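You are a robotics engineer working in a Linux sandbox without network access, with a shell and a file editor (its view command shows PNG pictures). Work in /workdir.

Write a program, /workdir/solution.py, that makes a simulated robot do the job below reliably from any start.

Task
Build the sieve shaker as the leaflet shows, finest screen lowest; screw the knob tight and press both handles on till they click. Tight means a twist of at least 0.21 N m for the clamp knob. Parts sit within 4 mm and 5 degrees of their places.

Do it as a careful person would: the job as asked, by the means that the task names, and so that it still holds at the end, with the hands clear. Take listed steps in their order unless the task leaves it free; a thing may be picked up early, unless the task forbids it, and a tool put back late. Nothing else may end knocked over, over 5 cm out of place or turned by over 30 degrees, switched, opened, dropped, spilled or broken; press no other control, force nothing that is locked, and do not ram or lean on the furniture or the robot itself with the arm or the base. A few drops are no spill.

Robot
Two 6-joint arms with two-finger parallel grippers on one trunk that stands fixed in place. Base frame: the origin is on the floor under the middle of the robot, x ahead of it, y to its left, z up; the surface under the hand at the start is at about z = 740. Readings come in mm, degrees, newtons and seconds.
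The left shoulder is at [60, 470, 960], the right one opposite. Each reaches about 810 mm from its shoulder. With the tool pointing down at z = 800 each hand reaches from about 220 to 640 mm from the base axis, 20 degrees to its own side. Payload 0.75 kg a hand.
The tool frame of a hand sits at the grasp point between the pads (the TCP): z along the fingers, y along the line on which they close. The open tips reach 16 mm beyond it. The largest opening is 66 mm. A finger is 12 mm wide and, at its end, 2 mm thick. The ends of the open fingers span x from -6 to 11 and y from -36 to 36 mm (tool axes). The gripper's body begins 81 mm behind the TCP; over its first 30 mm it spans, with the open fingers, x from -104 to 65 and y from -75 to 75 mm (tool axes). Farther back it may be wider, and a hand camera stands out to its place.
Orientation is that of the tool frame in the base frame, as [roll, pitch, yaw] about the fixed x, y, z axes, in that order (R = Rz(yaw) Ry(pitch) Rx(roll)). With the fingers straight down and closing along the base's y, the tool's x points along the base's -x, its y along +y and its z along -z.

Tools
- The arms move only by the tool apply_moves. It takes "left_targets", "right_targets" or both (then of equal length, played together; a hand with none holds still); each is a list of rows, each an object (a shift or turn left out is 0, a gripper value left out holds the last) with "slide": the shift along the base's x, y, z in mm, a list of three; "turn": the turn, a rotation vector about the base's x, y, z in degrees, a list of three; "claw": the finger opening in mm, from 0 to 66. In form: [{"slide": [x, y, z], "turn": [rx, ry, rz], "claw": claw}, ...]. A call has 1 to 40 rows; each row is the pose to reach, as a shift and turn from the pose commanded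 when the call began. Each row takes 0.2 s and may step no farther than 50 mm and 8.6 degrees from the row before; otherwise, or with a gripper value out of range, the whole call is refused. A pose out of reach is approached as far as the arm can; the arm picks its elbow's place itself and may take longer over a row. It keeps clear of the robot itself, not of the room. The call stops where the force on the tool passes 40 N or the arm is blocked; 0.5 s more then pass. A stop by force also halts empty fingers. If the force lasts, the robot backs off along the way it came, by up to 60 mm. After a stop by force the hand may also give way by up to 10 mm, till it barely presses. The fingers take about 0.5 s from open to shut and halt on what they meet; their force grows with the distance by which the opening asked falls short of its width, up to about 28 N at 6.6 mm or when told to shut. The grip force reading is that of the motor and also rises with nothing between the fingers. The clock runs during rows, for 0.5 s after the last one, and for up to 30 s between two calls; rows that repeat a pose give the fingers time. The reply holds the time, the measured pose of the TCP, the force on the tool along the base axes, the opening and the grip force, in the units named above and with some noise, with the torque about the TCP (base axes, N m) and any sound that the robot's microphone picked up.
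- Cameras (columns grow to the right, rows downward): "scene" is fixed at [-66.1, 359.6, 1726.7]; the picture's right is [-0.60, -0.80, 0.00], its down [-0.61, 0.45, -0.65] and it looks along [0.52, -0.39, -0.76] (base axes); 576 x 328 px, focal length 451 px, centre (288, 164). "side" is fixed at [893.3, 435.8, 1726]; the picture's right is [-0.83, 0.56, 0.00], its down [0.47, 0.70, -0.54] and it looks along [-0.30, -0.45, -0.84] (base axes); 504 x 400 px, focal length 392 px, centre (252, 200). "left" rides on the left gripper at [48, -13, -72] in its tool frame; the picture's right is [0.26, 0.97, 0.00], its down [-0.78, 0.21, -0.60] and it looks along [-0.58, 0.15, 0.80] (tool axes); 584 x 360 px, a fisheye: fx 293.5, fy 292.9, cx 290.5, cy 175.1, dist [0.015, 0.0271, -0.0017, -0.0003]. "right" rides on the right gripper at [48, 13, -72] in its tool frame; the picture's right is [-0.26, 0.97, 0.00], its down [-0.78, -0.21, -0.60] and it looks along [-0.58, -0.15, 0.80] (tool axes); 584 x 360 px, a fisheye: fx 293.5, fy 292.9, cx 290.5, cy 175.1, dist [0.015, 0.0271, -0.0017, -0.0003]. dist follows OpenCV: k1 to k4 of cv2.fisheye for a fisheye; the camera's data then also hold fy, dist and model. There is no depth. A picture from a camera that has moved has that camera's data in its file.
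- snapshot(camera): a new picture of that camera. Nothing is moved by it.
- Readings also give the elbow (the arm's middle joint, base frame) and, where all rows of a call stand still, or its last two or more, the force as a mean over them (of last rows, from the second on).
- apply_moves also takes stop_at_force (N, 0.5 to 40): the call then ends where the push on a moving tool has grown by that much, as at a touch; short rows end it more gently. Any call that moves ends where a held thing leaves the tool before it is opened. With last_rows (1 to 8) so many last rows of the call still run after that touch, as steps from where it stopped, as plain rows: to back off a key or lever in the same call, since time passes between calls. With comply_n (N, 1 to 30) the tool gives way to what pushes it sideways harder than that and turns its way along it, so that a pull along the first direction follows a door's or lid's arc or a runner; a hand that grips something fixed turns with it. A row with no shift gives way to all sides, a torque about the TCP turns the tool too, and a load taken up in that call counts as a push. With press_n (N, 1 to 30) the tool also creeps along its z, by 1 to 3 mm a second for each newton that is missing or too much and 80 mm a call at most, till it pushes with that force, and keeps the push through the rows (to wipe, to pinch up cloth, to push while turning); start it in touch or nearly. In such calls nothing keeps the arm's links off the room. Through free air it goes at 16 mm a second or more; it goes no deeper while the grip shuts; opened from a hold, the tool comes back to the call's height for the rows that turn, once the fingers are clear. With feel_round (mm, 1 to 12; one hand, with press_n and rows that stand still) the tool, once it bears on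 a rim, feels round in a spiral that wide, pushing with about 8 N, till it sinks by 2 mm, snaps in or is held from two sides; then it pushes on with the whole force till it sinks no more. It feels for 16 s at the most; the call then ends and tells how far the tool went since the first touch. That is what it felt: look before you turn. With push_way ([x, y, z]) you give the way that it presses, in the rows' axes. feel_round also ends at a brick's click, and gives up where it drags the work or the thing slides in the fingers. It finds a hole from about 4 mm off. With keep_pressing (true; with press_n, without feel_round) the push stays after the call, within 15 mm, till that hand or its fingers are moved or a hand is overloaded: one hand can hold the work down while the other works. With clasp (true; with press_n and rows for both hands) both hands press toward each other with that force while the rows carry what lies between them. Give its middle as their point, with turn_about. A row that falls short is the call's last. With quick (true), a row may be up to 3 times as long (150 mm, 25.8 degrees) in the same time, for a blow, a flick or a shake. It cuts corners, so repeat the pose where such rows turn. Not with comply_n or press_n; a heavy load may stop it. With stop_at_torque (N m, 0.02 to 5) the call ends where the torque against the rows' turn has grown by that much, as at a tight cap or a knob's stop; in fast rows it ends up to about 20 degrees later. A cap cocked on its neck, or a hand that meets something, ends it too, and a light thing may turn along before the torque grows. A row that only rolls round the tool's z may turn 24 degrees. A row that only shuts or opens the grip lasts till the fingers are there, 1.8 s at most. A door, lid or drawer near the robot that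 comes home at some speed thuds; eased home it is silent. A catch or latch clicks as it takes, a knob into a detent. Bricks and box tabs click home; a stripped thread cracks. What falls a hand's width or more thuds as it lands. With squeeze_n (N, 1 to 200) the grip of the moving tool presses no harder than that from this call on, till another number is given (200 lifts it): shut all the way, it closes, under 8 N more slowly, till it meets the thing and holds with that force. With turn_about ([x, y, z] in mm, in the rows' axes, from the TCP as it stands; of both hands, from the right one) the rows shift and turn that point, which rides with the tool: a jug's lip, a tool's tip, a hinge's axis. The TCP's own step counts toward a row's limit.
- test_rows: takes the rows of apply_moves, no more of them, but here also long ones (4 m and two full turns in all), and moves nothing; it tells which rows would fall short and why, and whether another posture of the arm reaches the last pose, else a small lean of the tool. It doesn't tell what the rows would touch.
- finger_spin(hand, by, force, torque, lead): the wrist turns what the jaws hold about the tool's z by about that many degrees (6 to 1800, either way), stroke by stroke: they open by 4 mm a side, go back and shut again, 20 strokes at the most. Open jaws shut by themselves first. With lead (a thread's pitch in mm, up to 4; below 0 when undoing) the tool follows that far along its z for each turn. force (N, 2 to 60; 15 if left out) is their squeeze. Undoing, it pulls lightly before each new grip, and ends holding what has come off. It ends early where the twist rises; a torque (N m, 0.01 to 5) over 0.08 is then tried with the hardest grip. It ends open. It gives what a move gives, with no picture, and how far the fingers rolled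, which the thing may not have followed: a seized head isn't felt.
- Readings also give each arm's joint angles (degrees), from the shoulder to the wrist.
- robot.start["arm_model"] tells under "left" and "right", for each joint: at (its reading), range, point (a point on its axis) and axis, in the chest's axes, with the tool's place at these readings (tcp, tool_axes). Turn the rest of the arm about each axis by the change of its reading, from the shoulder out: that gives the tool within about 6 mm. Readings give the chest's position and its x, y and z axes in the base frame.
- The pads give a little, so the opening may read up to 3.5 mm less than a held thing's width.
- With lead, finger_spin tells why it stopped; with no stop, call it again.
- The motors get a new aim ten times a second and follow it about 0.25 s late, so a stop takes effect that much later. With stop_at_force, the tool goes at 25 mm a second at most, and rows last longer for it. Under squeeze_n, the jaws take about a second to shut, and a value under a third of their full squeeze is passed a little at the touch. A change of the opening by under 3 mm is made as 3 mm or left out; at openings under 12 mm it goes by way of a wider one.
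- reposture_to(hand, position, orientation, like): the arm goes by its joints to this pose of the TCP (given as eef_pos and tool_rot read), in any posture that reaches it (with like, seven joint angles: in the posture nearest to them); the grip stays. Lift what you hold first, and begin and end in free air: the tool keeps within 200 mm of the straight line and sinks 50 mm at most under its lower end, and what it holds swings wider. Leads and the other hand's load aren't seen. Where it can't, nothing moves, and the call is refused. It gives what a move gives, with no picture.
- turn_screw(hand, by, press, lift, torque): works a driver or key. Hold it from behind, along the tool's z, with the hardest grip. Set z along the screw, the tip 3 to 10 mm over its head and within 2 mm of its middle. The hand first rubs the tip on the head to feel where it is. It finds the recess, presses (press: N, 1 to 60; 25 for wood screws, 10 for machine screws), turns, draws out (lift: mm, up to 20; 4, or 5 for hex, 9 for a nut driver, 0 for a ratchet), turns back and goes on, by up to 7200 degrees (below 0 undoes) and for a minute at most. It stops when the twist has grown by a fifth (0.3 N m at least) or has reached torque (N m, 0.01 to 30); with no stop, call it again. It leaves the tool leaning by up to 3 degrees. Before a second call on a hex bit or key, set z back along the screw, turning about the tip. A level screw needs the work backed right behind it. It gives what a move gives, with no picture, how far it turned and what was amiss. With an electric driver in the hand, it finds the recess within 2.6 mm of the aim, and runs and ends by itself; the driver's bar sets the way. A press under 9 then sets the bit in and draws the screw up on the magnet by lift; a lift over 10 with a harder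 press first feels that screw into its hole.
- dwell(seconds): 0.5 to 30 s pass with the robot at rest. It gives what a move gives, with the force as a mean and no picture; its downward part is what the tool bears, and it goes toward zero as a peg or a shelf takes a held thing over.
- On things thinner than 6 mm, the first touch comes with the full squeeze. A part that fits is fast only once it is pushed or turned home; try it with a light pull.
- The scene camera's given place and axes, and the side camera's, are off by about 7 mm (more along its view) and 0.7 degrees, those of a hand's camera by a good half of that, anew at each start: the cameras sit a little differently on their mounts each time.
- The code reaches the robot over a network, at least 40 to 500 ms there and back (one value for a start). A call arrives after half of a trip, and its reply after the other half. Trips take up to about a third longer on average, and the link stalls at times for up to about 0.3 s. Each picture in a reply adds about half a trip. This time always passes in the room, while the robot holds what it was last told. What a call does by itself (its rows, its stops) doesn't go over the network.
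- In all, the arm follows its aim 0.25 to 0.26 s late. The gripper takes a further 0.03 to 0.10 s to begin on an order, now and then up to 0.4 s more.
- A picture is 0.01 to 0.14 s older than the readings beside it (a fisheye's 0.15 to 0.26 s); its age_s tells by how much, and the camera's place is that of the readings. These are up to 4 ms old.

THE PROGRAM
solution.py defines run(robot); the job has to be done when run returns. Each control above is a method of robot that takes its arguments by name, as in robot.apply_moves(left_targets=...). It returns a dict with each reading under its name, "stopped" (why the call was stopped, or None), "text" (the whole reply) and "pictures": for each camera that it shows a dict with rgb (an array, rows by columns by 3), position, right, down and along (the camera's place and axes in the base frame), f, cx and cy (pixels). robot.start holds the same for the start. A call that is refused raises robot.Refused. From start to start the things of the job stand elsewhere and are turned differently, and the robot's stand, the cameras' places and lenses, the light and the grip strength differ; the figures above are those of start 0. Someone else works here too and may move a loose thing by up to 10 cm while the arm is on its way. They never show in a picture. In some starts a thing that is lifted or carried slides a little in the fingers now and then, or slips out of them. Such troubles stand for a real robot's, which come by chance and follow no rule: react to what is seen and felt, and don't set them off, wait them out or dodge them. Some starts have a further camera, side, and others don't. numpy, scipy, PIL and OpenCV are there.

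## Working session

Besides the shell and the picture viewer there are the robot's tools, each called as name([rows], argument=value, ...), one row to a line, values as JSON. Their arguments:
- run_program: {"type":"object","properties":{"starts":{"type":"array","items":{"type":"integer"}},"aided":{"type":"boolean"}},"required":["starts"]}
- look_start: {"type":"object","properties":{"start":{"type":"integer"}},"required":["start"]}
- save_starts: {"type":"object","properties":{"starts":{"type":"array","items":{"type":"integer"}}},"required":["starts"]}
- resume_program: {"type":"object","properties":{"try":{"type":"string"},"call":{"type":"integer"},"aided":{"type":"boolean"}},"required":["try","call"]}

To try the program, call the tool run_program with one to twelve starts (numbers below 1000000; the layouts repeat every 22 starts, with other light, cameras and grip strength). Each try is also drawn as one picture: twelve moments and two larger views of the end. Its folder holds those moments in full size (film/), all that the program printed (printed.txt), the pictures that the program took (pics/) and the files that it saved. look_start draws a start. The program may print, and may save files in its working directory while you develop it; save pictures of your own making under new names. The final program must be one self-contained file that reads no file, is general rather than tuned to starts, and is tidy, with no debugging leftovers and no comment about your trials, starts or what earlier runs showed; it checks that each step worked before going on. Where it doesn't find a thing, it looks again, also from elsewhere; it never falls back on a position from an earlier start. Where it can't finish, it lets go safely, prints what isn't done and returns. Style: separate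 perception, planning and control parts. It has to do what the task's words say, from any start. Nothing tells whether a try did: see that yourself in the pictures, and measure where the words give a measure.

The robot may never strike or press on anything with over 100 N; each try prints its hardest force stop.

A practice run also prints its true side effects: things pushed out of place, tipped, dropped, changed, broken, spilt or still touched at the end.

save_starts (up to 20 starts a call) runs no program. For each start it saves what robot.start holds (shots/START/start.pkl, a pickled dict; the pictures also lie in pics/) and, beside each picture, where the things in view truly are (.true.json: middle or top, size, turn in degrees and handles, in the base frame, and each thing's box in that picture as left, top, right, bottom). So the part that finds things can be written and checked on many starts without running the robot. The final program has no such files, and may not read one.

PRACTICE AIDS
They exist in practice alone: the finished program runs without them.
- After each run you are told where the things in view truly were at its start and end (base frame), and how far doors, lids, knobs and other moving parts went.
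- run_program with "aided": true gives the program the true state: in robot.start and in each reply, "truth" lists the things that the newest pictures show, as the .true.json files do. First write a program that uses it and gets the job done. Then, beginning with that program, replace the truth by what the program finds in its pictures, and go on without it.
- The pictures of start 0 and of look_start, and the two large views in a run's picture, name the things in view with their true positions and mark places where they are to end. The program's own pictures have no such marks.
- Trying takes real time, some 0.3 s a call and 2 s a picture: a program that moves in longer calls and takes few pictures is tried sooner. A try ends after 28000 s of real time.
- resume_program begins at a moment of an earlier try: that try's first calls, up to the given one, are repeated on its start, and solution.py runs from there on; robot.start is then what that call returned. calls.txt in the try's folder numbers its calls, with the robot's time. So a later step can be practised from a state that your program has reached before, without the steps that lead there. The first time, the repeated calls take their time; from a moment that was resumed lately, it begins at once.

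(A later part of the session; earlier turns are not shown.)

```bash
cd /workdir; cat src/b_parts.py
```

```text
# ======================================================================================
# The parts and the gripper
# ======================================================================================

def ring_points(radius, height, count, centre=(0.0, 0.0)):
    """Points on a level circle, and the tangents there."""
    angle = (np.arange(count) + 0.5) * 2 * np.pi / count
    cos, sin = np.cos(angle), np.sin(angle)
    return np.c_[centre[0] + radius * cos, centre[1] + radius * sin, np.full(count, height)], np.c_[-sin, cos, np.zeros(count)]


def line_points(first, last, count):
    first, last = np.array(first, float), np.array(last, float)
    share = (np.arange(count)[:, None] + 0.7) / (count + 0.4)
    return first + share * (last - first), np.tile((last - first) / norm(last - first), (count, 1))


def flank_points(wall, eye, count, centre=(0.0, 0.0)):
    """The two lines along which an upright cylinder or cone is seen to end."""
    (low_radius, low), (high_radius, high) = wall
    toward = eye[:2] - centre
    spread = np.degrees(np.arccos(low_radius / max(norm(toward), low_radius + 1)))
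    ways = [direction(bearing(toward) + side * spread)[:2] for side in (-1, 1)]
    return [line_points([*(centre + low_radius * way), low], [*(centre + high_radius * way), high], count) for way in ways]


def skin_points(bands):
    """Points on a round part whose +x side faces the eye; a band is (radius, height, middle angle, span, count)."""
    return np.array([radius * direction(middle + span * ((k + 0.5) / count - 0.5)) + height * UP
                     for radius, height, middle, span, count in bands for k in range(count)])


class Shape:
    """A round part standing on z = 0.

    rings: its circular edges (radius, height).  walls: cylinders seen in outline.
    solids: its material (inner radius, outer radius, bottom, top).
    skin, around: bands that show the part's own colour, and bands that do not.
    """

    period = 0.0

    def __init__(self, rings, walls, solids, skin, around):
        self.rings, self.walls, self.solids = rings, walls, solids
        self.skin, self.around = skin_points(skin), skin_points(around)
        self.radius = max(solid[1] for solid in solids)
        self.height = max(solid[3] for solid in solids)

    def edge_groups(self, eye):
        groups = [ring_points(radius, height, int(16 + radius)) for radius, height in self.rings]
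        for wall in self.walls:
            groups += flank_points(wall, eye, int(2 + (wall[1][1] - wall[0][1]) / 3.5))
        return groups

    def edges(self, eye):
        """Edge points and their tangents, as they lie for an eye at this place."""
        groups = self.edge_groups(eye)
        return np.vstack([group[0] for group in groups]), np.vstack([group[1] for group in groups])

    def hides(self, points, eye, swell=-0.25):
        """Which points lie behind the part's material."""
        ray = eye - points
        rise = np.where(abs(ray[:, 2]) < 1e-6, 1e-6, ray[:, 2])
        nearest = -(points[:, :2] * ray[:, :2]).sum(1) / ((ray[:, :2] ** 2).sum(1) + 1e-9)
        hidden = np.zeros(len(points), bool)
        for inner, outer, bottom, top in self.solids:
            ends = (np.array([[bottom - swell], [top + swell]]) - points[:, 2]) / rise
            enter, leave = np.maximum(ends.min(0), 0), np.minimum(ends.max(0), 1)
            shares = np.array([np.clip(nearest, enter, leave), enter, leave])
            radii = np.linalg.norm(points[:, :2] + shares[..., None] * ray[:, :2], axis=2)
            hidden |= (leave > enter) & (radii[0] < outer + swell) & (radii[1:].max(0) > inner - swell)
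        return hidden

    def distance(self, points):
        """How far the points are from the part's material."""
        radius, height = np.hypot(points[..., 0], points[..., 1]), points[..., 2]
        return np.min([outside(np.maximum(inner - radius if inner else -1e3, radius - outer), np.maximum(bottom - height, height - top))
                       for inner, outer, bottom, top in self.solids], axis=0)


def outside(across, along):
    """The signed distance from a body, given those from its sides and from its ends."""
    return np.hypot(np.maximum(across, 0), np.maximum(along, 0)) + np.minimum(np.maximum(across, along), 0)


class HandleShape(Shape):
    """Only the far half of the rounded top shows as an edge."""

    def edge_groups(self, eye):
        groups = super().edge_groups(eye)
        points, tangents = groups[1]
        far = points[:, :2] @ eye[:2] < 0
        return [groups[0], (points[far], tangents[far])] + groups[2:]


class KnobShape(Shape):
    period = 60.0
    CORNER, FLATS, HEAD = 19.0, 33.0, (15.9, 27.8)

    def edge_groups(self, eye):
        corners = [self.CORNER * direction(30 + 60 * k) for k in range(7)]
        groups = super().edge_groups(eye)
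        for first, second in zip(corners, corners[1:]):
            groups += [line_points(first + height * UP, second + height * UP, 5) for height in self.HEAD]
            groups.append(line_points(first + self.HEAD[0] * UP, first + self.HEAD[1] * UP, 3))
        return groups


class BaseShape(Shape):
    """The board, long along x, with the rod in its middle and a peg at each end."""

    period = 180.0
    HALF = np.array([124.3, 61.5])
    UNDERSIDE, SHOULDER, DECK = 2.6, 18.3, 20.0
    PIN, ROD_TOP, PEG_TOP, PEG_SPAN = 4.0, 195.0, 39.0, 100.0

    def __init__(self):
        super().__init__([], [], [(0, self.PIN, 0, self.ROD_TOP)], [], [])
        self.skin = np.array([(x, y, self.DECK) for x in np.linspace(-112, 112, 8) for y in (-50, -17, 17, 50)])
        self.around = np.array([(x, y, 0) for x in np.linspace(-110, 110, 6) for y in (-90, 90)]
                               + [(x, y, 0) for x in (-152, 152) for y in (-45, 0, 45)])
        self.radius = norm(self.HALF)
        self.pegs = [np.array([side * self.PEG_SPAN, 0.0]) for side in (-1, 1)]

    def edge_groups(self, eye):
        corners = self.HALF * [(1, 1), (-1, 1), (-1, -1), (1, -1), (1, 1)]
        groups = []
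        for first, second in zip(corners, corners[1:]):
            middle = (first + second) / 2
            height = self.UNDERSIDE if (eye[:2] - middle) @ middle > 0 else self.SHOULDER
            groups.append(line_points([*first, height], [*second, height], int(norm(second - first) / 6)))
        for centre, top in [(np.zeros(2), self.ROD_TOP)] + [(peg, self.PEG_TOP) for peg in self.pegs]:
            groups += flank_points(((self.PIN, self.DECK + 1), (self.PIN, top - 2)), eye, int(top / 5), centre)
        return groups

    def distance(self, points):
        height = points[..., 2]
        over = abs(points[..., :2]) - self.HALF
        board = outside(outside(over[..., 0], over[..., 1]), height - self.DECK)
        peg = outside(np.hypot(abs(points[..., 0]) - self.PEG_SPAN, points[..., 1]) - self.PIN, height - self.PEG_TOP)
        return np.minimum(np.minimum(board, peg), super().distance(points))


SCREEN = Shape(rings=[(60.5, 0), (60.5, 14.7), (57.3, 14.7), (11.1, 30.5), (4.2, 30.5)],
               walls=[((11.1, 9), (11.1, 30)), ((60.5, 0), (60.5, 14.7))],
               solids=[(57.3, 60.5, 0, 14.7), (0, 60.5, 0, 7.9), (0, 11.1, 0, 30.5)],
               skin=[(60.5, 7, 0, 140, 8), (57.3, 11, 180, 140, 8), (59, 14.7, 0, 360, 12), (11, 22, 0, 90, 3)],
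               around=[(76, 0, 0, 260, 12)])
COVER = Shape(rings=[(60.5, 0), (60.5, 9.0), (15.7, 10), (15.7, 28.0), (4.2, 28.6)],
              walls=[((15.7, 10), (15.7, 28)), ((60.5, 0), (60.5, 9))],
              solids=[(0, 60.5, 0, 9.0), (0, 15.7, 0, 28.0)],
              skin=[(55, 10, 0, 360, 14), (35, 10, 0, 360, 8)], around=[(74, 0, 0, 280, 12)])
PAN = Shape(rings=[(55, 0), (55, 29.5), (10, 26.8), (4.2, 26.8), (53.5, 1.5)],
            walls=[((10, 3), (10, 26)), ((55, 0), (55, 29.5))],
            solids=[(53.5, 55, 0, 29.5), (0, 55, 0, 1.5), (0, 10, 0, 26.8)],
            skin=[(53, 18, 180, 150, 10), (40, 2, 180, 200, 8), (20, 2, 0, 360, 4), (55, 15, 0, 120, 4)],
            around=[(70, 0, 0, 220, 10), (70, 30, 180, 120, 4)])
HOOP = Shape(rings=[(55, 0), (55, 29.4), (49.4, 29.4), (49.4, 0)], walls=[((55, 0), (55, 29.4))],
             solids=[(49.4, 55, 0, 29.4)],
             skin=[(52.2, 29.4, 0, 360, 16), (49.4, 18, 180, 120, 7), (55, 15, 0, 120, 7)],
             around=[(68, 0, 0, 200, 8), (68, 30, 180, 120, 4), (30, 0, 180, 140, 5)])
WASHER = Shape(rings=[(14, 0), (14, 9.6), (4.2, 9.6)], walls=[((14, 0), (14, 9.6))], solids=[(0, 14, 0, 9.6)],
               skin=[(9.5, 9.6, 0, 360, 8)], around=[(21, 0, 0, 200, 6), (21, 10, 180, 160, 4)])
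KNOB = KnobShape(rings=[(10.5, 0)], walls=[((10.5, 0), (10.5, 15.9))], solids=[(0, 10.5, 0, 15.9), (0, 16.5, 15.9, 27.8)],
                 skin=[(11, 27.8, 0, 360, 8), (17, 22, 0, 100, 3)], around=[(26, 28, 180, 220, 7), (22, 0, 0, 140, 4)])
HANDLE = HandleShape(rings=[(12.5, 0), (12.7, 70.6)], walls=[((12.5, 0), (14, 68.4))], solids=[(0, 12.3, 0, 68.4), (0, 11, 0, 72)],
                     skin=[(13, z, 0, 80, 2) for z in (8, 22, 36, 50, 64)] + [(6, 72, 0, 360, 3)],
                     around=[(21, z, 0, 360, 2) for z in (10, 35, 60)] + [(22, 72, 180, 100, 2), (21, 0, 0, 100, 2)])
BASE = BaseShape()


class Thing:
    """A part and what is known of it: its pose, its pose on the base once mounted, how often it was moved."""

    def __init__(self, name, shape, colour):
        self.name, self.shape, self.colour = name, shape, colour
        self.pose = None
        self.on_base = None
        self.moves = 0

    @property
    def place(self):
        return self.pose[:3, 3]


FINGER_OUTLINE = np.array([[(9, 0, 15.3), (21.5, 6, -44), (33, 7, -58), (32, 8, -81)],
                           [(9, 2.4, 15.3), (21, 27, -44), (33, 29, -58), (32, 30, -81)],
                           [(-1, 2.4, 15.3), (-22.5, 27, -44), (-28, 28, -58), (-29, 30, -81)],
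                           [(-1, 0, 15.3), (-22.5, 6, -44), (-28, 7, -58), (-29, 8, -81)]], float)


def both_fingers(points, opening):
    """Points of one finger, with y counted from its pad, for each of the two fingers."""
    return [(points + (0, opening / 2, 0)) * (1, side, 1) for side in (1, -1)]


def gripper_balls(model, opening):
    """Balls (x, y, z, radius) in the tool's frame that stand in for the fingers and the hand."""
    finger = np.vstack([np.linspace(first, last, count, endpoint=False) for line in FINGER_OUTLINE
                        for first, last, count in zip(line, line[1:], (12, 3, 3))])
    fingers = np.vstack(both_fingers(finger, opening))
    rail = [(x, y, -98, 18) for x in (-15, 15) for y in np.linspace(-55, 55, 7)]
    bracket = [(x, y, z, 12) for x, z in ((-94, -105), (-74, -118), (-96, -126)) for y in (-10, 0, 10)] + [(-48, 0, -120, 16)]
    rest = [(51, 13 * model.sign, -80, 16), (0, 0, -135, 38), (0, 0, -170, 36), (0, 0, -200, 38)]
    return np.vstack([np.c_[fingers, np.full(len(fingers), 0.5)], rail, bracket, rest])


def arm_balls(model, joints, hand):
    """Balls in the base frame that stand in for the arm with this hand on it."""
    elbow, wrist, _, _ = model.links(joints)
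    limbs = np.vstack([np.linspace(wrist, elbow, 7)[1:], np.linspace(elbow, model.shoulder, 6)[1:]])
    return np.vstack([np.c_[apply(model.true_pose(joints), hand[:, :3]), hand[:, 3]], np.c_[limbs, np.full(len(limbs), 45)]])
```

```bash
cd /workdir; cat src/c_perception.py
```

```text
# ======================================================================================
# Perception
# ======================================================================================

# Brightness, redness and yellowness (differences of logarithms) against the table's: mean and spread.
COLOURS = {"table": ((0, 0, 0), (0.28, 0.035, 0.055)),
           "board": ((0, 0.18, 0.24), (0.35, 0.04, 0.08)),
           "steel": ((0.25, -0.13, -0.1), (0.3, 0.04, 0.06)),
           "blue": ((0.2, -0.6, -0.62), (0.5, 0.18, 0.15)),
           "yellow": ((0.5, 0.03, 0.95), (0.4, 0.12, 0.35)),
           "red": ((-0.2, 0.7, -0.03), (0.5, 0.22, 0.1)),
           "green": ((0.3, -0.68, 0.31), (0.45, 0.14, 0.1)),
           "beech": ((0.35, 0.05, 0.21), (0.4, 0.06, 0.09)),
           "white": ((0.85, -0.13, -0.19), (0.2, 0.05, 0.08)),
           "black": ((-0.55, -0.14, -0.15), (0.4, 0.05, 0.08)),
           "walnut": ((-0.35, 0.14, 0.13), (0.35, 0.06, 0.08))}

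# How far a pose may be off, as x, y, z and the turns about them.
ON_TABLE = np.array([5, 5, 0.7, 0.3, 0.3, 5])
IN_HAND = np.array([2.5, 2.5, 2.5, 3, 3, 5])
UNCALIBRATED = np.array([6, 6, 9, 3.5, 3.5, 5])


class View:
    """One picture from a hand camera, with the arm's joints at that time."""

    def __init__(self, picture, model, joints, opening):
        self.model, self.joints, self.opening = model, joints, opening
        self.focal = np.array([picture["f"], picture.get("fy", picture["f"])])
        self.centre = np.array([picture["cx"], picture["cy"]])
        self.bend = np.r_[np.array(picture["dist"], float)[::-1], 1.0]
        self.rgb = cv2.GaussianBlur(np.asarray(picture["rgb"], np.float32), (0, 0), 0.7)
        self.size = np.array(self.rgb.shape[1::-1])
        self.free = np.ones(self.rgb.shape[:2], np.uint8)
        self.table_tone = None
        self.forget()

    def forget(self):
        """Drops what was worked out from the picture, and takes the camera's pose anew from the arm's model."""
        self._edge_maps, self._likeness = {}, None
        self.update_pose()

    def update_pose(self):
        self.pose = self.model.camera_pose(self.joints)
        self.eye = self.pose[:3, 3]

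    def lens(self, points):
        """The pixels of points given in the camera's frame."""
        off_axis = np.maximum(np.hypot(points[..., 0], points[..., 1]), 1e-9)
        angle = np.minimum(np.arctan2(off_axis, points[..., 2]), 1.6)
        return points[..., :2] * (angle * np.polyval(self.bend, angle * angle) / off_axis)[..., None] * self.focal + self.centre

    def pixels(self, points):
        return self.lens((points - self.eye) @ self.pose[:3, :3])

    def pixels_and_normals(self, points, tangents):
        pixels = self.pixels(points)
        along = self.pixels(points + 0.05 * tangents) - pixels
        along /= np.maximum(np.linalg.norm(along, axis=-1, keepdims=True), 1e-9)
        return pixels, along[..., ::-1] * (-1, 1)

    def _cells(self, pixels):
        cells = np.clip(np.rint(pixels), 0, self.size - 1).astype(int)
        return cells[..., 1], cells[..., 0]

    def shows(self, pixels):
        return self.free[self._cells(pixels)] > 0

    def mask_robot(self, other_arm):
        """Marks the picture's rim, the hand's own fingers and the other arm's balls as unusable."""
        self.free[:] = 0
        self.free[2:-2, 2:-2] = 1
        for piece in (FINGER_OUTLINE[:, :2], FINGER_OUTLINE[:, 1:3], FINGER_OUTLINE[:, 2:]):
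            for corners in both_fingers(piece.reshape(-1, 3), self.opening):
                filled = np.linspace(corners[:, None], corners[None], 5).reshape(-1, 3)
                outline = cv2.convexHull(np.rint(self.lens(apply(inverse(self.model.seat()), filled))).astype(np.int32))
                cv2.fillConvexPoly(self.free, outline, 0)
        local = apply(inverse(self.pose), other_arm[:, :3])
        for point, pixel, radius in zip(local, self.lens(local), other_arm[:, 3]):
            if point[2] > 0:
                cv2.circle(self.free, tuple(int(c) for c in pixel), int(self.focal[0] * max(radius, 5) / norm(point)), 0, -1)
        self.free = cv2.erode(self.free, np.ones((5, 5), np.uint8))

    def tones(self):
        red, green, blue = np.log(self.rgb + 4).transpose(2, 0, 1)
        return np.dstack([green, red - green, green - blue])

    def table_tones(self):
        """The tones at places where the table is to be seen."""
        places = np.mgrid[340:720:8, -560:400:8, TABLE:TABLE + 1].reshape(3, -1).T
        pixels = self.pixels(places)
        return self.tones()[self._cells(pixels[self.shows(pixels)])]

    def likeness(self, colour, pixels):
        """How likely it is that the pixels have this colour rather than another."""
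        if self._likeness is None:
            tones = self.tones() - np.float32(self.table_tone)
            chances = {name: np.exp(-0.5 * (((tones - np.float32(mean)) / np.float32(spread)) ** 2).sum(2)) / np.float32(np.prod(spread))
                       for name, (mean, spread) in COLOURS.items()}
            total = sum(chances.values()) + 0.3
            self._likeness = {name: chance / total * self.free for name, chance in chances.items()}
        return self._likeness[colour][self._cells(pixels)]

    @staticmethod
    def _contrasts(rgb):
        return np.stack([rgb.mean(-1), 2 * (rgb[..., 0] - rgb[..., 1]), 2 * (rgb[..., 1] - rgb[..., 2])], -1)

    def edgeness(self, pixels, normals, blur):
        """From 0 to 1: how clearly an edge runs across these normals near these pixels."""
        if not self._edge_maps:
            image = self._contrasts(np.log(self.rgb + 25))
            dx, dy = (cv2.Sobel(image, cv2.CV_32F, *order, scale=1 / 8) for order in ((1, 0), (0, 1)))
            xx, xy, yy = (cv2.GaussianBlur((a * b).sum(2), (0, 0), 1.0) for a, b in ((dx, dx), (dx, dy), (dy, dy)))
            ways = [(np.cos(k * np.pi / 8), np.sin(k * np.pi / 8)) for k in range(8)]
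            across = np.array([c * c * xx + 2 * c * s * xy + s * s * yy for c, s in ways], np.float32)
            self._edge_maps[0] = np.maximum(3 * across - 2 * (xx + yy), 0) / (xx + yy + 0.03 ** 2) * self.free
        if blur not in self._edge_maps:
            self._edge_maps[blur] = np.array([cv2.GaussianBlur(layer, (0, 0), blur) for layer in self._edge_maps[0]])
        way = np.rint(np.arctan2(normals[..., 1], normals[..., 0]) * 8 / np.pi).astype(int) % 8
        return self._edge_maps[blur][(way, *self._cells(pixels))]

    def nearest_edges(self, pixels, normals, reach):
        """The offset along each normal of the best edge within reach, and a weight for it."""
        offsets = np.arange(-reach - 1, reach + 1.01, 0.5)
        profile = 0
        for aside in (-1, 0, 1):
            grid = np.float32((pixels + aside * normals[:, ::-1] * (-1, 1))[:, None] + normals[:, None] * offsets[:, None])
            profile = profile + cv2.remap(self.rgb, grid[..., 0], grid[..., 1], cv2.INTER_CUBIC, borderMode=cv2.BORDER_REPLICATE) / 3
        profile = self._contrasts(profile) / (profile.mean((1, 2), keepdims=True) + 25)
        slope = np.linalg.norm(profile[:, 2:] - profile[:, :-2], axis=2)
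        before, here, after, offsets = slope[:, :-2], slope[:, 1:-1], slope[:, 2:], offsets[2:-2]
        merit = np.where((here >= after) & (here > before), np.sqrt(here) * np.exp(-(offsets / reach) ** 2), 0)
        best = (np.arange(len(pixels)), merit.argmax(1))
        refined = 0.25 * (before - after)[best] / np.minimum((before - 2 * here + after)[best], -1e-9)
        return offsets[best[1]] + np.clip(refined, -0.5, 0.5), (merit[best] > 0) * here[best] / (here[best] + 0.04)


FINGER_EDGES = (((9.0, -0.1, 15.0), (-0.9, -0.1, 15.1), 4, 45), ((-0.9, -0.1, 15.1), (-21.7, 5.65, -41.9), 24, 33),
                ((8.6, 2.3, 15.35), (18.3, 23.1, -33.1), 24, 0), ((2.9, 2.0, -4.6), (10.4, 5.9, -42.3), 16, 45))


def measure_seat(model, views):
    """Finds how the camera sits on the hand from the fingers' edges in its pictures."""
    outlines = []
    for view in views:
        groups = [(line_points(*both_fingers(np.array([first, last]), view.opening)[finger], count))
                  for first, last, count, least_opening in FINGER_EDGES for finger in (0, 1)
                  if view.opening >= least_opening or (finger == 0) != (model.sign > 0)]
        outlines.append([np.vstack(part) for part in zip(*groups)])

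    def project(view, outline, step):
        view.pose = pose(model.drawn_seat[:3, 3] + step[:3], turn(step[3:]) @ model.drawn_seat[:3, :3])
        view.eye = view.pose[:3, 3]
        return view.pixels_and_normals(*outline)

    shifts = np.mgrid[-10:10.1, -10:10.1, -10:10.1].reshape(3, -1).T
    merit = -0.0003 * (shifts ** 2).sum(1)
    for view, (points, tangents) in zip(views, outlines):
        seen = project(view, (points - shifts[:, None], tangents), np.zeros(6))
        merit += view.edgeness(*seen, 3).mean(1) / len(views)
    step, spread = np.r_[shifts[merit.argmax()], 0, 0, 0], model.ERROR_SPREAD[model.SEAT]
    for reach in (8, 6, 4, 3, 2, 2):
        information, pull = np.diag(spread ** -2.0), -step / spread ** 2
        for view, outline in zip(views, outlines):
            pixels, normals = project(view, outline, step)
            offsets, weights = view.nearest_edges(pixels, normals, reach)
            weights = weights ** 2 / (1 + (5 * offsets / reach) ** 2) ** 2 * ((pixels > 4) & (pixels < view.size - 5)).all(1) / 4
            slopes = np.array([((project(view, outline, step + 0.01 * e)[0] - pixels) * normals).sum(1) / 0.01 for e in np.eye(6)])
            information, pull = information + (slopes * weights) @ slopes.T, pull + slopes @ (weights * offsets)
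        step = step + np.linalg.solve(information, pull)
    model.error[model.SEAT] = step
    for view in views:
        view.forget()


class Fit:
    """A pose found in a picture, with how well edges and colour bear it out."""

    def __init__(self, found, edges=0.0, colour=0.0, seen=0.0, information=None, pull=None):
        self.pose, self.edges, self.colour, self.seen = found, edges, colour, seen
        self.information, self.pull = information, pull

    @property
    def merit(self):
        return self.edges + 0.5 * self.colour


def visible_edges(view, members, frame, others):
    """Edge points and tangents, in the given frame, of a rigid group of (shape, pose in that frame)."""
    eye = apply(inverse(frame), view.eye)
    found = []
    for index, (shape, seat) in enumerate(members):
        points, tangents = shape.edges(apply(inverse(seat), eye))
        points, tangents = apply(seat, points), tangents @ seat[:3, :3].T
        keep = np.ones(len(points), bool)
        for other, (body, place) in enumerate(members):
            keep &= ~body.hides(apply(inverse(place), points), apply(inverse(place), eye), -0.25 if other == index else -0.1)
        found.append((points[keep], tangents[keep]))
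    points, tangents = (np.vstack(part) for part in zip(*found))
    world = apply(frame, points)
    keep = view.shows(view.pixels(world))
    for body, place in others:
        keep &= ~body.hides(apply(inverse(place), world), apply(inverse(place), view.eye), 1.0)
    return points[keep], tangents[keep], keep.mean()


def colour_match(view, thing, places, headings=None):
    """How much more the thing's colour shows on it than around it, were it standing at these places."""
    if headings is None:
        headings = np.degrees(np.arctan2(*(view.eye - places)[:, 1::-1].T))
    ahead = np.c_[np.cos(np.radians(headings)), np.sin(np.radians(headings)), np.zeros(len(places))]
    axes = np.stack([ahead, np.cross(UP, ahead), np.broadcast_to(UP, ahead.shape)], 1)
    shares = []
    for points, colours in ((thing.shape.skin, {thing.colour}), (thing.shape.around, {thing.colour, "white"})):
        pixels = view.pixels(places[:, None] + points @ axes)
        shares.append(sum(view.likeness(colour, pixels) for colour in colours).sum(1)
                      / np.maximum(view.shows(pixels).sum(1), 0.6 * len(points)))
    return shares[0] - shares[1]


def fit(view, thing, guess, spread, others=(), riders=(), search=True):
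    """Fits a thing (with the things that ride on it) to a picture, starting from a guessed pose."""
    members = [(thing.shape, np.eye(4))] + list(riders)
    frame = guess
    points, tangents, seen = visible_edges(view, members, frame, others)
    if len(points) < 12:
        return Fit(guess)
    if search:
        frame = nudged(guess, scatter_search(view, thing, guess, spread, points, tangents))
    pixel = norm(view.eye - frame[:3, 3]) / view.focal[0]
    for reach in (4, 3, 2, 1.5):
        reach *= max(1.0, 0.5 / pixel)
        points, tangents, seen = visible_edges(view, members, frame, others)
        if len(points) < 12:
            return Fit(guess)
        pixels, normals = view.pixels_and_normals(apply(frame, points), tangents @ frame[:3, :3].T)
        offsets, strengths = view.nearest_edges(pixels, normals, reach)
        shifts = np.array([((view.pixels(apply(frame, points + 0.01 * e)) - pixels) * normals).sum(1) / 0.01 for e in np.eye(3)]).T
        slopes = np.c_[shifts, np.radians(np.cross(points, shifts))]
        step, strayed = np.zeros(6), difference(guess, frame)
        for _ in range(3):
            left = offsets - slopes @ step
            weights = strengths ** 2 / (1 + (2.5 * left / reach) ** 2) ** 2 / max(1.0, 0.5 / pixel) ** 2
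            information = (slopes.T * weights) @ slopes
            step = np.linalg.solve(information + np.diag(spread ** -2.0), slopes.T @ (weights * offsets) - strayed / spread ** 2)
        frame = nudged(frame, step)
    pixels, normals = view.pixels_and_normals(apply(frame, points), tangents @ frame[:3, :3].T)
    heading = np.array([bearing(frame[:, 0])]) if thing.shape is BASE else None
    return Fit(frame, float(view.edgeness(pixels, normals, 0).mean()), float(colour_match(view, thing, frame[None, :3, 3], heading)[0]),
               seen, information, slopes.T @ (weights * (offsets - slopes @ step)))


def scatter_search(view, thing, guess, spread, points, tangents):
    """The nudge of the guess under which the edges and the colour agree best with the picture."""
    chance = np.random.default_rng(0)
    some = chance.permutation(len(points))[:120]
    points, tangents = points[some], tangents[some]
    spread = spread * [1, 1, 1, 1, 1, thing.shape.period > 0]
    best = np.zeros((1, 6))
    for blur, scale, count, keep in ((3, 1.2, 700, 14), (2, 0.35, 400, 6), (1.2, 0.12, 200, 1)):
        steps = np.vstack([best, best[chance.integers(len(best), size=count)] + chance.normal(size=(count, 6)) * spread * scale])
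        axes = (guess[:3, :3] @ Rotation.from_rotvec(steps[:, 3:], degrees=True).as_matrix()).transpose(0, 2, 1)
        places = apply(guess, steps[:, :3])
        merit = view.edgeness(*view.pixels_and_normals(places[:, None] + points @ axes, tangents @ axes), blur).mean(1)
        headings = bearing(guess[:, 0]) + steps[:, 5] if thing.shape is BASE else None
        merit += 0.15 * colour_match(view, thing, places, headings) - 0.002 * ((steps / np.maximum(spread, 1e-6)) ** 2).sum(1)
        best = steps[np.argsort(-merit)[:keep]]
    return best[0]


def candidates(view, thing, count, heights=(0,)):
    """Poses at these heights over the table at which the picture's colours suggest the thing."""
    pitch = 4 if thing.shape.radius < 30 else 12 if thing.shape is BASE else 7
    places = np.vstack([np.mgrid[290:880:pitch, -720:560:pitch, TABLE:TABLE + 1].reshape(3, -1).T + height * UP for height in heights])
    pixels = view.pixels(places + thing.shape.skin[:, 2].mean() * UP)
    places = places[(np.linalg.norm(places - view.eye, axis=1) < 680) & ((pixels > 0) & (pixels < view.size)).all(1)]
    if not len(places):
        return []
    if thing.shape is BASE:
        headings = np.arange(-180, 0, 10.0)
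        merits = np.array([colour_match(view, thing, places, np.full(len(places), heading)) for heading in headings])
        merit, headings = merits.max(0), headings[merits.argmax(0)]
    else:
        merit, headings = colour_match(view, thing, places), np.zeros(len(places))
    found = []
    while len(found) < count and merit.max() > 0.12:
        best = merit.argmax()
        found.append(pose(places[best], about_z(headings[best])))
        merit[np.linalg.norm(places - places[best], axis=1) < max(thing.shape.radius, 30)] = 0
    return found


class Sighting:
    """Where a thing lay relative to a hand camera, kept for calibrating the arm."""

    def __init__(self, view, thing, found):
        self.model, self.joints = view.model, view.joints
        self.stay, self.turns = (thing, thing.moves), thing.shape is BASE
        information = found.information + np.diag(np.array([30, 30, 30, 8, 8, 8.0]) ** -2)
        self.seen = inverse(view.pose) @ nudged(found.pose, np.linalg.solve(information, found.pull))
        slack = 0.4 + 0.002 * norm(self.seen[:3, 3])
        covariance = 2 * np.linalg.inv(information) + np.diag(np.array([slack] * 3 + [0.35] * 3) ** 2)
        self.whiten = np.linalg.cholesky(np.linalg.inv(covariance)).T

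    def misfit(self, camera, stand):
        """The weighted gap to a thing that stands on the table at x, y and heading."""
        found = camera @ self.seen
        heading = bearing(found[:, 0])
        heading += wrapped(stand[2] - heading, 180) if self.turns else 0
        return self.whiten @ difference(found, pose((stand[0], stand[1], TABLE), about_z(heading)))


def calibrate(models, sightings, rounds):
    """Fits the arms' errors so that all sightings put each thing at one place, flat on the table."""
    count = ArmModel.SEAT.start
    stays = {stay: index for index, stay in enumerate(dict.fromkeys(sighting.stay for sighting in sightings))}
    stands = np.zeros((len(stays), 3))
    for stay, index in stays.items():
        seen = [s.model.camera_pose(s.joints) @ s.seen for s in sightings if s.stay == stay]
        stands[index] = *np.median([found[:2, 3] for found in seen], 0), bearing(seen[-1][:, 0])
    spread = np.r_[np.tile(ArmModel.ERROR_SPREAD[:count], len(models)), np.full(stands.size, 1e3)]
    for remaining in range(rounds, 0, -1):
        information = np.diag(spread ** -2.0)
        pull = -np.r_[np.concatenate([model.error[:count] for model in models]), np.zeros(stands.size)] / spread ** 2
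        cameras = {}
        for s in sightings:
            if id(s.joints) not in cameras:
                tweaks = np.vstack([0 * s.model.error, 0.01 * np.eye(len(s.model.error))[:count]])
                cameras[id(s.joints)] = [s.model.camera_pose(s.joints, s.model.error + tweak) for tweak in tweaks]
            camera, *tweaked = cameras[id(s.joints)]
            stand = stands[stays[s.stay]]
            gap = s.misfit(camera, stand)
            slopes = (np.array([s.misfit(other, stand) for other in tweaked] + [s.misfit(camera, stand + e) for e in 0.01 * np.eye(3)]) - gap) / 0.01
            cells = np.r_[models.index(s.model) * count + np.arange(count), len(models) * count + 3 * stays[s.stay] + np.arange(3)]
            weight = 1 / (1 + gap @ gap / (3.0 * remaining) ** 2)
            information[np.ix_(cells, cells)] += weight * slopes @ slopes.T
            pull[cells] -= weight * slopes @ gap
        step = np.linalg.solve(information, pull)
        for index, model in enumerate(models):
            model.error[:count] += step[index * count:(index + 1) * count]
        stands += step[len(models) * count:].reshape(-1, 3)


def upright(frame, height=TABLE):
    return pose((frame[0, 3], frame[1, 3], height), about_z(bearing(frame[:, 0])))


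class World:
    """What the hand cameras have shown of the parts."""

    CELL = 5.0
    CORNER = np.array([200.0, -800.0])

    def __init__(self, models):
        self.models = models
        self.base = Thing("base", BASE, "board")
        self.screens = [Thing(f"{grade} screen", SCREEN, colour)
                        for grade, colour in (("fine", "blue"), ("medium", "yellow"), ("coarse", "red"))]
        self.cover, self.pan = Thing("cover", COVER, "green"), Thing("pan", PAN, "steel")
        self.hoops = [Thing("hoop", HOOP, "beech") for _ in range(3)]
        self.washer, self.knob = Thing("washer", WASHER, "white"), Thing("knob", KNOB, "black")
        self.handles = [Thing("handle", HANDLE, "walnut") for _ in range(2)]
        self.things = [*self.screens, self.cover, self.base, *self.hoops, self.pan, self.washer, self.knob, *self.handles]
        self.sightings = []
        self.table_tones = {}
        self.leaflet_distance = np.full((160, 300), 1e3, np.float32)

    def located(self, besides=()):
        return [thing for thing in self.things if thing.pose is not None and thing not in besides]

    def riders(self):
        return [thing for thing in self.things if thing.on_base is not None]

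    def put(self, thing, frame):
        """Notes a thing's pose; one that lies elsewhere than before has been moved."""
        if thing.pose is not None and norm(thing.place - frame[:3, 3]) > 7:
            thing.moves += 1
        thing.pose = frame
        if thing is self.base:
            for rider in self.riders():
                rider.pose = frame @ rider.on_base

    def fit(self, view, thing, guess, spread, search=True):
        """Fits a thing, allowing for what hides it; the base is fitted with all that is on it."""
        riders = self.riders() if thing is self.base else []
        others = [(other.shape, other.pose) for other in self.located([thing] + riders)]
        spread = spread * [1, 1, 1, 1, 1, 4 if thing is self.knob else 1]
        return fit(view, thing, guess, spread, others, [(rider.shape, rider.on_base) for rider in riders], search)

    @staticmethod
    def credible(thing, found, least_seen=0.3):
        plain = thing.shape in (PAN, KNOB, BASE)
        return found.seen >= least_seen and found.edges >= (0.33 if plain else 0.42) and found.merit >= (0.5 if plain else 0.6)

    def accept(self, view, thing, found):
        self.put(thing, upright(found.pose))
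        if thing.shape.radius > 40 and found.seen > 0.55 and found.edges > 0.45:
            self.sightings.append(Sighting(view, thing, found))

    def track(self, view, thing):
        """Looks for a thing on the table near where it was; tells whether it is there."""
        found = self.fit(view, thing, upright(thing.pose), ON_TABLE)
        if self.credible(thing, found):
            self.accept(view, thing, found)
        return self.credible(thing, found)

    def is_taken(self, thing, frame):
        """Whether another thing is known to stand where this one would."""
        core = apply(frame, np.vstack([ring_points(0.5 * min(thing.shape.radius, 60), 5, 8)[0], [(0, 0, 5)]]))
        return any((other.shape.distance(apply(inverse(other.pose), core)) < 0).any()
                   or norm(other.place - frame[:3, 3]) < min(other.shape.radius, 55) for other in self.located([thing]))

    def search(self, views, thing):
        """Looks for a thing all over these pictures; the place that most of them agree on wins."""
        hits = []
        for view in views:
            guesses = [guess for guess in candidates(view, thing, 7) if not self.is_taken(thing, guess)]
            for guess in guesses[:3]:
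                found = self.fit(view, thing, guess, ON_TABLE)
                if self.credible(thing, found, 0.5) and not self.is_taken(thing, found.pose) and self.leaflet_gap(found.pose[:2, 3]) > 0:
                    hits.append((view, found))
        groups = [dict(hit for hit in hits if norm(hit[1].pose[:2, 3] - centre.pose[:2, 3]) < 7) for _, centre in hits]
        if not groups:
            return False
        group = max(groups, key=lambda group: sum(found.merit ** 3 * found.seen for found in group.values()))
        for view, found in sorted(group.items(), key=lambda hit: hit[1].seen / norm(hit[0].eye - hit[1].pose[:3, 3])):
            self.accept(view, thing, found)
        return True

    def first_calibration(self, views):
        """Calibrates the arms on the brightly coloured discs, which can be found while the cameras are far off."""
        for model in self.models:
            own = [view for view in views if view.model is model]
            self.table_tones[model] = np.median(np.vstack([view.table_tones() for view in own]), 0)
        for view in views:
            view.table_tone = self.table_tones[view.model]
            for thing in self.screens + [self.cover]:
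                fits = [fit(view, thing, guess, UNCALIBRATED) for guess in candidates(view, thing, 2, range(-54, 55, 18))]
                found = max(fits, key=lambda found: found.merit, default=Fit(None))
                if found.seen > 0.6 and found.edges > 0.52 and found.colour > 0.5:
                    self.sightings.append(Sighting(view, thing, found))
        self.recalibrate(views, 5)

    def recalibrate(self, views=(), rounds=2):
        if self.sightings:
            calibrate(self.models, self.sightings, rounds)
        for view in views:
            view.update_pose()

    def map_leaflet(self, views):
        """Marks the ground that shows as white paper in most of the pictures."""
        cells = np.indices(self.leaflet_distance.shape).transpose(1, 2, 0) * self.CELL + self.CORNER
        places = np.dstack([cells, np.full(cells.shape[:2], TABLE)])
        paper = shown = 0
        for view in views:
            pixels = view.pixels(places)
            paper, shown = paper + view.likeness("white", pixels), shown + view.shows(pixels)
        covered = cv2.morphologyEx(np.uint8((paper > 0.6 * shown) & (shown > 1)), cv2.MORPH_CLOSE, np.ones((5, 5), np.uint8))
        count, labels, stats, _ = cv2.connectedComponentsWithStats(covered * (cells[..., 0] > 600).astype(np.uint8))
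        if count > 1:
            ground = np.ones(covered.shape, np.uint8)
            cv2.fillConvexPoly(ground, cv2.convexHull(cv2.findNonZero(np.uint8(labels == 1 + stats[1:, cv2.CC_STAT_AREA].argmax()))), 0)
            self.leaflet_distance = self.CELL * cv2.distanceTransform(ground, cv2.DIST_L2, 5)

    def leaflet_gap(self, points):
        cells = np.clip(np.rint((points[..., :2] - self.CORNER) / self.CELL), 0, np.array(self.leaflet_distance.shape) - 1).astype(int)
        return self.leaflet_distance[cells[..., 0], cells[..., 1]]
```

```bash
cd /workdir; cat src/e_control.py; cat dev/devlib.py dev/x5.py dev/mk.sh dev/S.py dev/common.py dev/sh.py
```

```text
# ======================================================================================
# Control
# ======================================================================================

class Trouble(Exception):
    """A step did not work."""


class Link:
    """Calls the robot and keeps its newest readings."""

    def __init__(self, robot):
        self.robot = robot
        self.readings = robot.start

    def call(self, name, **arguments):
        try:
            self.readings = getattr(self.robot, name)(**arguments)
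        except self.robot.Refused as refusal:
            raise Trouble(f"the robot refused {name}: {refusal}")
        return self.readings

    def picture(self, camera):
        return self.robot.snapshot(camera=camera)["pictures"][camera]


class Arm:
    """Moves one arm to true poses, allowing for the sag and the friction of its joints."""

    SAG = np.array([0.0, 0.135, 0.13, 0.6, 0.2, 0.0])
    FRICTION = np.array([0.08, 0.3, 0.3, 0.17, 0.18, 0.2])
    FRICTION_BY_LOAD = np.array([0.0, 0.05, 0.02, 0.0, 0.0, 0.0])

    def __init__(self, link, side):
        self.link, self.side = link, side
        self.model = ArmModel(side)
        self.aim = self.read_pose()
        self.aim_known = False
        self.trim = np.zeros(6)

    def reading(self, name):
        return self.link.readings[f"{self.side}_{name}"]

    def read_pose(self):
        return pose(self.reading("eef_pos"), Rotation.from_euler("xyz", self.reading("tool_rot"), degrees=True).as_matrix())

    def joints(self):
        return self.model.read_joints(self.read_pose())

    def pose(self):
        return self.model.true_pose(self.joints())

    def width(self):
        return float(self.reading("width"))

    def _aim_for(self, joints, sense):
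        load = self.model.weight_torques(joints)
        lead = sense * (self.FRICTION + self.FRICTION_BY_LOAD * abs(load)) - self.SAG * load + self.trim
        return self.model.read_pose(joints + lead)

    def anchor(self):
        """In free air: commands the present pose outright, since rows count from the commanded one."""
        if not self.aim_known:
            aim = self._aim_for(self.joints(), 0)
            self.link.call("reposture_to", hand=self.side, position=aim[:3, 3].tolist(), like=list(self.reading("joint angles")),
                           orientation=Rotation.from_matrix(aim[:3, :3]).as_euler("xyz", degrees=True).tolist())
            self.aim, self.aim_known = aim, True

    def send(self, aims, claw=None, **options):
        """Plays commanded poses; tells whether all of them ran."""
        for first in range(0, len(aims), 40):
            batch = aims[first:first + 40]
            rows = [{"slide": (aim[:3, 3] - self.aim[:3, 3]).tolist(), "turn": turn_of(aim[:3, :3] @ self.aim[:3, :3].T).tolist()}
                    for aim in batch]
            if claw is not None:
                rows = [dict(row, claw=float(claw)) for row in rows]
            reply = self.link.call("apply_moves", **{self.side + "_targets": rows}, **options)
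            if reply["stopped"] or "out of reach" in reply["text"]:
                self.aim, self.aim_known = self._aim_for(self.joints(), 0), False
                return False
            self.aim = batch[-1]
        return True

    def follow(self, path, claw=None, rest=1, relax=False, **options):
        """Runs through joint readings, one a row.  Relaxed, it ends with no strain against friction."""
        aims, previous, last_aim = [], self.joints(), self.aim
        for joints in path:
            # A joint has to be led by its friction; one that stands already right is left alone.
            moving = abs(joints - previous) > 0.03
            sense = np.where(moving, np.sign(joints - previous), sense if aims else 0)
            previous = np.where(moving, joints, previous)
            aim = self._aim_for(joints, sense)
            step = difference(last_aim, aim)
            pieces = int(np.ceil(max(norm(step[:3]) / 48, norm(step[3:]) / 8.2, 1)))
            aims += [blend(last_aim, aim, (k + 1) / pieces) for k in range(pieces)]
            last_aim = aim
        aims += [last_aim] * rest + ([self._aim_for(path[-1], 0)] if relax else [])
        return self.send(aims, claw, **options)

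    def grip(self, opening, rows=3, **options):
        self.send([self.aim] * rows, opening, **options)
        return self.width()



import pickle, time, os
np.set_printoptions(precision=2,suppress=True,linewidth=200)
class Rec:
    def __init__(s,robot): s.r=robot; s.start=robot.start; s.Refused=robot.Refused; s.log=[dict(robot.start,call='start',args={},tag='')]; s.tag=''; s.truth={}; s._t(robot.start)
    def _t(s,r):
        for t in r.get('truth',[]):
            L=s.truth.setdefault(t['name'],[]); L[:]=[o for o in L if np.hypot(*(np.array(o['centre'])-t['centre'])[:2])>20 and t['name'].startswith('wooden')]+[t]
    def __getattr__(s,n):
        def f(**k):
            r=getattr(s.r,n)(**k); s.log.append(dict(r,call=n,args=k,tag=s.tag)); s._t(r)
            odd=[l for l in r['text'].split('\n') if not l.startswith(('t:','left_','right_','chest','left joints','right joints')) and n!='snapshot']
            if odd: print('  #',len(s.log)-1,s.tag,' | '.join(odd)[:300])
            return r
        return f
    def dump(s): pickle.dump(s.log,open('log.pkl','wb'))
def jpath(m,q0,q1,step=35,astep=7):
    n=1
    while True:
        u=np.arange(n+1)/n; u=u+0.6*np.sin(np.pi*u)/np.pi
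        Q=[q0+(q1-q0)*k for k in u]; P=[m.read_pose(q) for q in Q]; D=np.array([difference(a,b) for a,b in zip(P,P[1:])])
        if np.linalg.norm(D[:,:3],axis=1).max()<step and np.linalg.norm(D[:,3:],axis=1).max()<astep and abs(np.diff(Q,axis=0)).max()<12: return Q[1:]
        n+=1
def jgo(a,T,**k):
    q=a.model.joints_for(T); assert a.model.room(q)>-3,(q,); return a.follow(jpath(a.model,a.joints(),q),**k)
def lgo(a,T,step=15,**k):
    T0=a.pose(); d=difference(T0,T); n=int(np.ceil(max(norm(d[:3])/step,norm(d[3:])/4,1))); u=np.arange(1,n+1)/n
    Q=[a.model.joints_for(blend(T0,T,x)) for x in u]; assert all(a.model.room(q)>-6 for q in Q),Q
    return a.follow(Q,**k)
def err(a,T): P=a.pose(); return np.r_[P[:3,3]-T[:3,3],turn_of(P[:3,:3]@T[:3,:3].T)]
def setup(robot,s=None):
    R=Rec(robot); link=Link(R); A={h:Arm(link,h) for h in('left','right')}
    if s is not None:
        C=pickle.load(open('/workdir/dev/cal.pkl','rb'))
        for h in A: A[h].model.error=C[s,h]
    return R,link,A['left'],A['right']
def at(heading,lean,point,p): A=tool_axes(heading,lean); return pose(np.array(p,float)-A@point,A)
def snap(R,c,tag=None):
    if tag: R.tag=tag
    return R.snapshot(camera=c)
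def settle(a,T,tol=.5,n=6):
    for i in range(n):
        e=err(a,T)
        if norm(e[:2])<tol: break
        lgo(a,T)
    return err(a,T)
def tr(R,n,i=0): t=R.truth[n][i]; return t['centre'],t['yaw'],t['tilt'],t['foot_top_z']
def pick(R,a,name,head,lean,G,z,claw=52,i=0,off=(0,0),high=70):
    for k in range(3):
        c=np.array(tr(R,name,i)[0]); T=at(head,lean,G,[c[0]+off[0],c[1]+off[1],740+z])
        jgo(a,shifted(T,[0,0,high]),claw=claw); snap(R,a.side,'pre')
        if norm(np.array(tr(R,name,i)[0])-c)<2: break
    lgo(a,T); settle(a,T,.8,3); snap(R,a.side,'open'); print('w',a.grip(0),a.reading('grip_force')); snap(R,a.side,'shut'); return T
def wiggle(a,T,z0,z1,rad=2.,n=24,per=6):
    P=[shifted(T,[*(rad*min(1,(k+1)/(n-3))*(k<n-1)*direction(360*k/per)[:2]),z0+(z1-z0)*(k+1)/n]) for k in range(n)]
    a.follow([a.model.joints_for(p) for p in P]); return err(a,P[-1])
def near(R,name,p): return min(range(len(R.truth[name])),key=lambda i:norm(np.array(R.truth[name][i]['centre'][:2])-p[:2]))
def look(R,a,p,head=None,lean=10,back=120,z=1000):
    head=bearing(np.array(p[:2])-a.model.shoulder[:2]) if head is None else head
    jgo(a,pose(np.r_[p[:2],z]-back*direction(head),tool_axes(head,lean))); snap(R,a.side,'look')
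SURVEY={'right':[((400,-400,990),-15,8,66),((470,-430,930),10,22,50),((420,-300,960),35,5,36),((400,-200,1000),25,18,66),((330,-130,960),55,10,50),((340,-380,900),60,25,66)],
 'left':[((350,100,990),-35,15,66),((330,190,930),-60,12,50),((440,230,970),-10,14,36),((430,340,930),-25,25,66),((330,330,960),5,5,50),((300,260,900),-35,30,66)]}
def run(robot):
    R,link,l,r=setup(robot)
    try:
        l.anchor(); r.anchor()
        for a in(l,r):
            for p,hd,ln,w in SURVEY[a.side]:
                jgo(a,pose(p,tool_axes(hd,ln)),claw=w,relax=True); snap(R,a.side,'survey')
            if a is l: jgo(a,pose((300,400,1020),tool_axes(-10,10)))
    finally: R.dump()
#!/bin/bash
cd /workdir; cat src/[a-e]_*.py dev/devlib.py dev/$1.py > solution.py
import glob,pickle,time,sys
exec(compile(''.join(open(f).read() for f in sorted(glob.glob('/workdir/src/[a-f]_*.py'))),'src','exec'))
from common import load,runlog,save,grid,gam,alltruth
np.set_printoptions(precision=2,suppress=True,linewidth=200)
KIND={'shaker base':(BASE,'board'),'catch pan':(PAN,'steel'),'fine screen':(SCREEN,'blue'),'medium screen':(SCREEN,'yellow'),'coarse screen':(SCREEN,'red'),'shaker cover':(COVER,'green'),'wooden hoop':(HOOP,'beech'),'thick washer':(WASHER,'white'),'clamp knob':(KNOB,'black'),'wooden handle':(HANDLE,'walnut')}
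def tpose(t): return pose([*t['centre'][:2],t['foot_top_z'][0]],about_z(t['yaw']))
def drawv(v,items,s=1.5):
    im=gam(np.clip(v.rgb,0,255)).copy(); im[v.free==0]//=2
    im=cv2.resize(im,None,fx=s,fy=s,interpolation=cv2.INTER_CUBIC)
    for it in items:
        sh,P,col=it[:3]; pts=visible_edges(v,[(sh,np.eye(4))],P,it[3] if len(it)>3 else [])[0]
        for u in v.pixels(apply(P,pts)): cv2.circle(im,tuple(np.round((u+.5)*s-.5).astype(int).tolist()),1,col,-1)
    return np.ascontiguousarray(im[::-1,::-1])
import pickle, json, numpy as np, cv2, os
def load(s):
    return pickle.load(open(f'/workdir/shots/{s}/start.pkl','rb'))
def truth(s,cam='scene'):
    return json.load(open(f'/workdir/shots/{s}/pics/000_{cam}.true.json'))['things']
def alltruth(s):
    out={}
    for c in ['scene','side','left','right']:
        f=f'/workdir/shots/{s}/pics/000_{c}.true.json'
        if os.path.exists(f):
            for t in json.load(open(f))['things']:
                out[(t['name'],tuple(t['centre']))]=t
    return list(out.values())
def save(name,rgb,scale=1):
    if scale!=1: rgb=cv2.resize(rgb,None,fx=scale,fy=scale,interpolation=cv2.INTER_CUBIC)
    cv2.imwrite(f'/workdir/v/{name}.png',rgb[...,::-1] if rgb.ndim==3 else rgb)
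def grid(ims,n):
    h=max(i.shape[0] for i in ims); w=max(i.shape[1] for i in ims)
    ims=[np.pad(i,((0,h-i.shape[0]),(0,w-i.shape[1]),(0,0))) for i in ims]
    while len(ims)%n: ims.append(np.zeros_like(ims[0]))
    return np.vstack([np.hstack(ims[i:i+n]) for i in range(0,len(ims),n)])
def gam(a,p=0.7): return (255*(a/255.)**p).astype(np.uint8)
def runlog(name): return pickle.load(open(f'/workdir/runs/{name}/log.pkl','rb'))
import sys
from common import *
L=runlog(sys.argv[1]); P=[(i,r['tag'],c,p['rgb']) for i,r in enumerate(L) for c,p in r.get('pictures',{}).items() if i]
sel=sys.argv[2] if len(sys.argv)>2 else ':'
if ':' in sel: P=eval('P[%s]'%sel)
elif sel[0].isdigit(): P=[p for p in P if p[0] in eval('['+sel+']')]
else: P=[p for p in P if any(s in p[1]+'/'+p[2] for s in sel.split(','))]
n=int(sys.argv[3]) if len(sys.argv)>3 else 3; s=float(sys.argv[4]) if len(sys.argv)>4 else 1
out=[]
for i,t,c,im in P[:24]:
    im=gam(im[::-1,::-1] if c in('left','right') else im); im=cv2.resize(im,None,fx=s,fy=s,interpolation=cv2.INTER_CUBIC if s>1 else cv2.INTER_AREA); cv2.putText(im,f'{i} {t} {c}',(4,14),0,.5,(255,255,0),1); out.append(im)
save('a',grid(out,n)); print(len(P))
```

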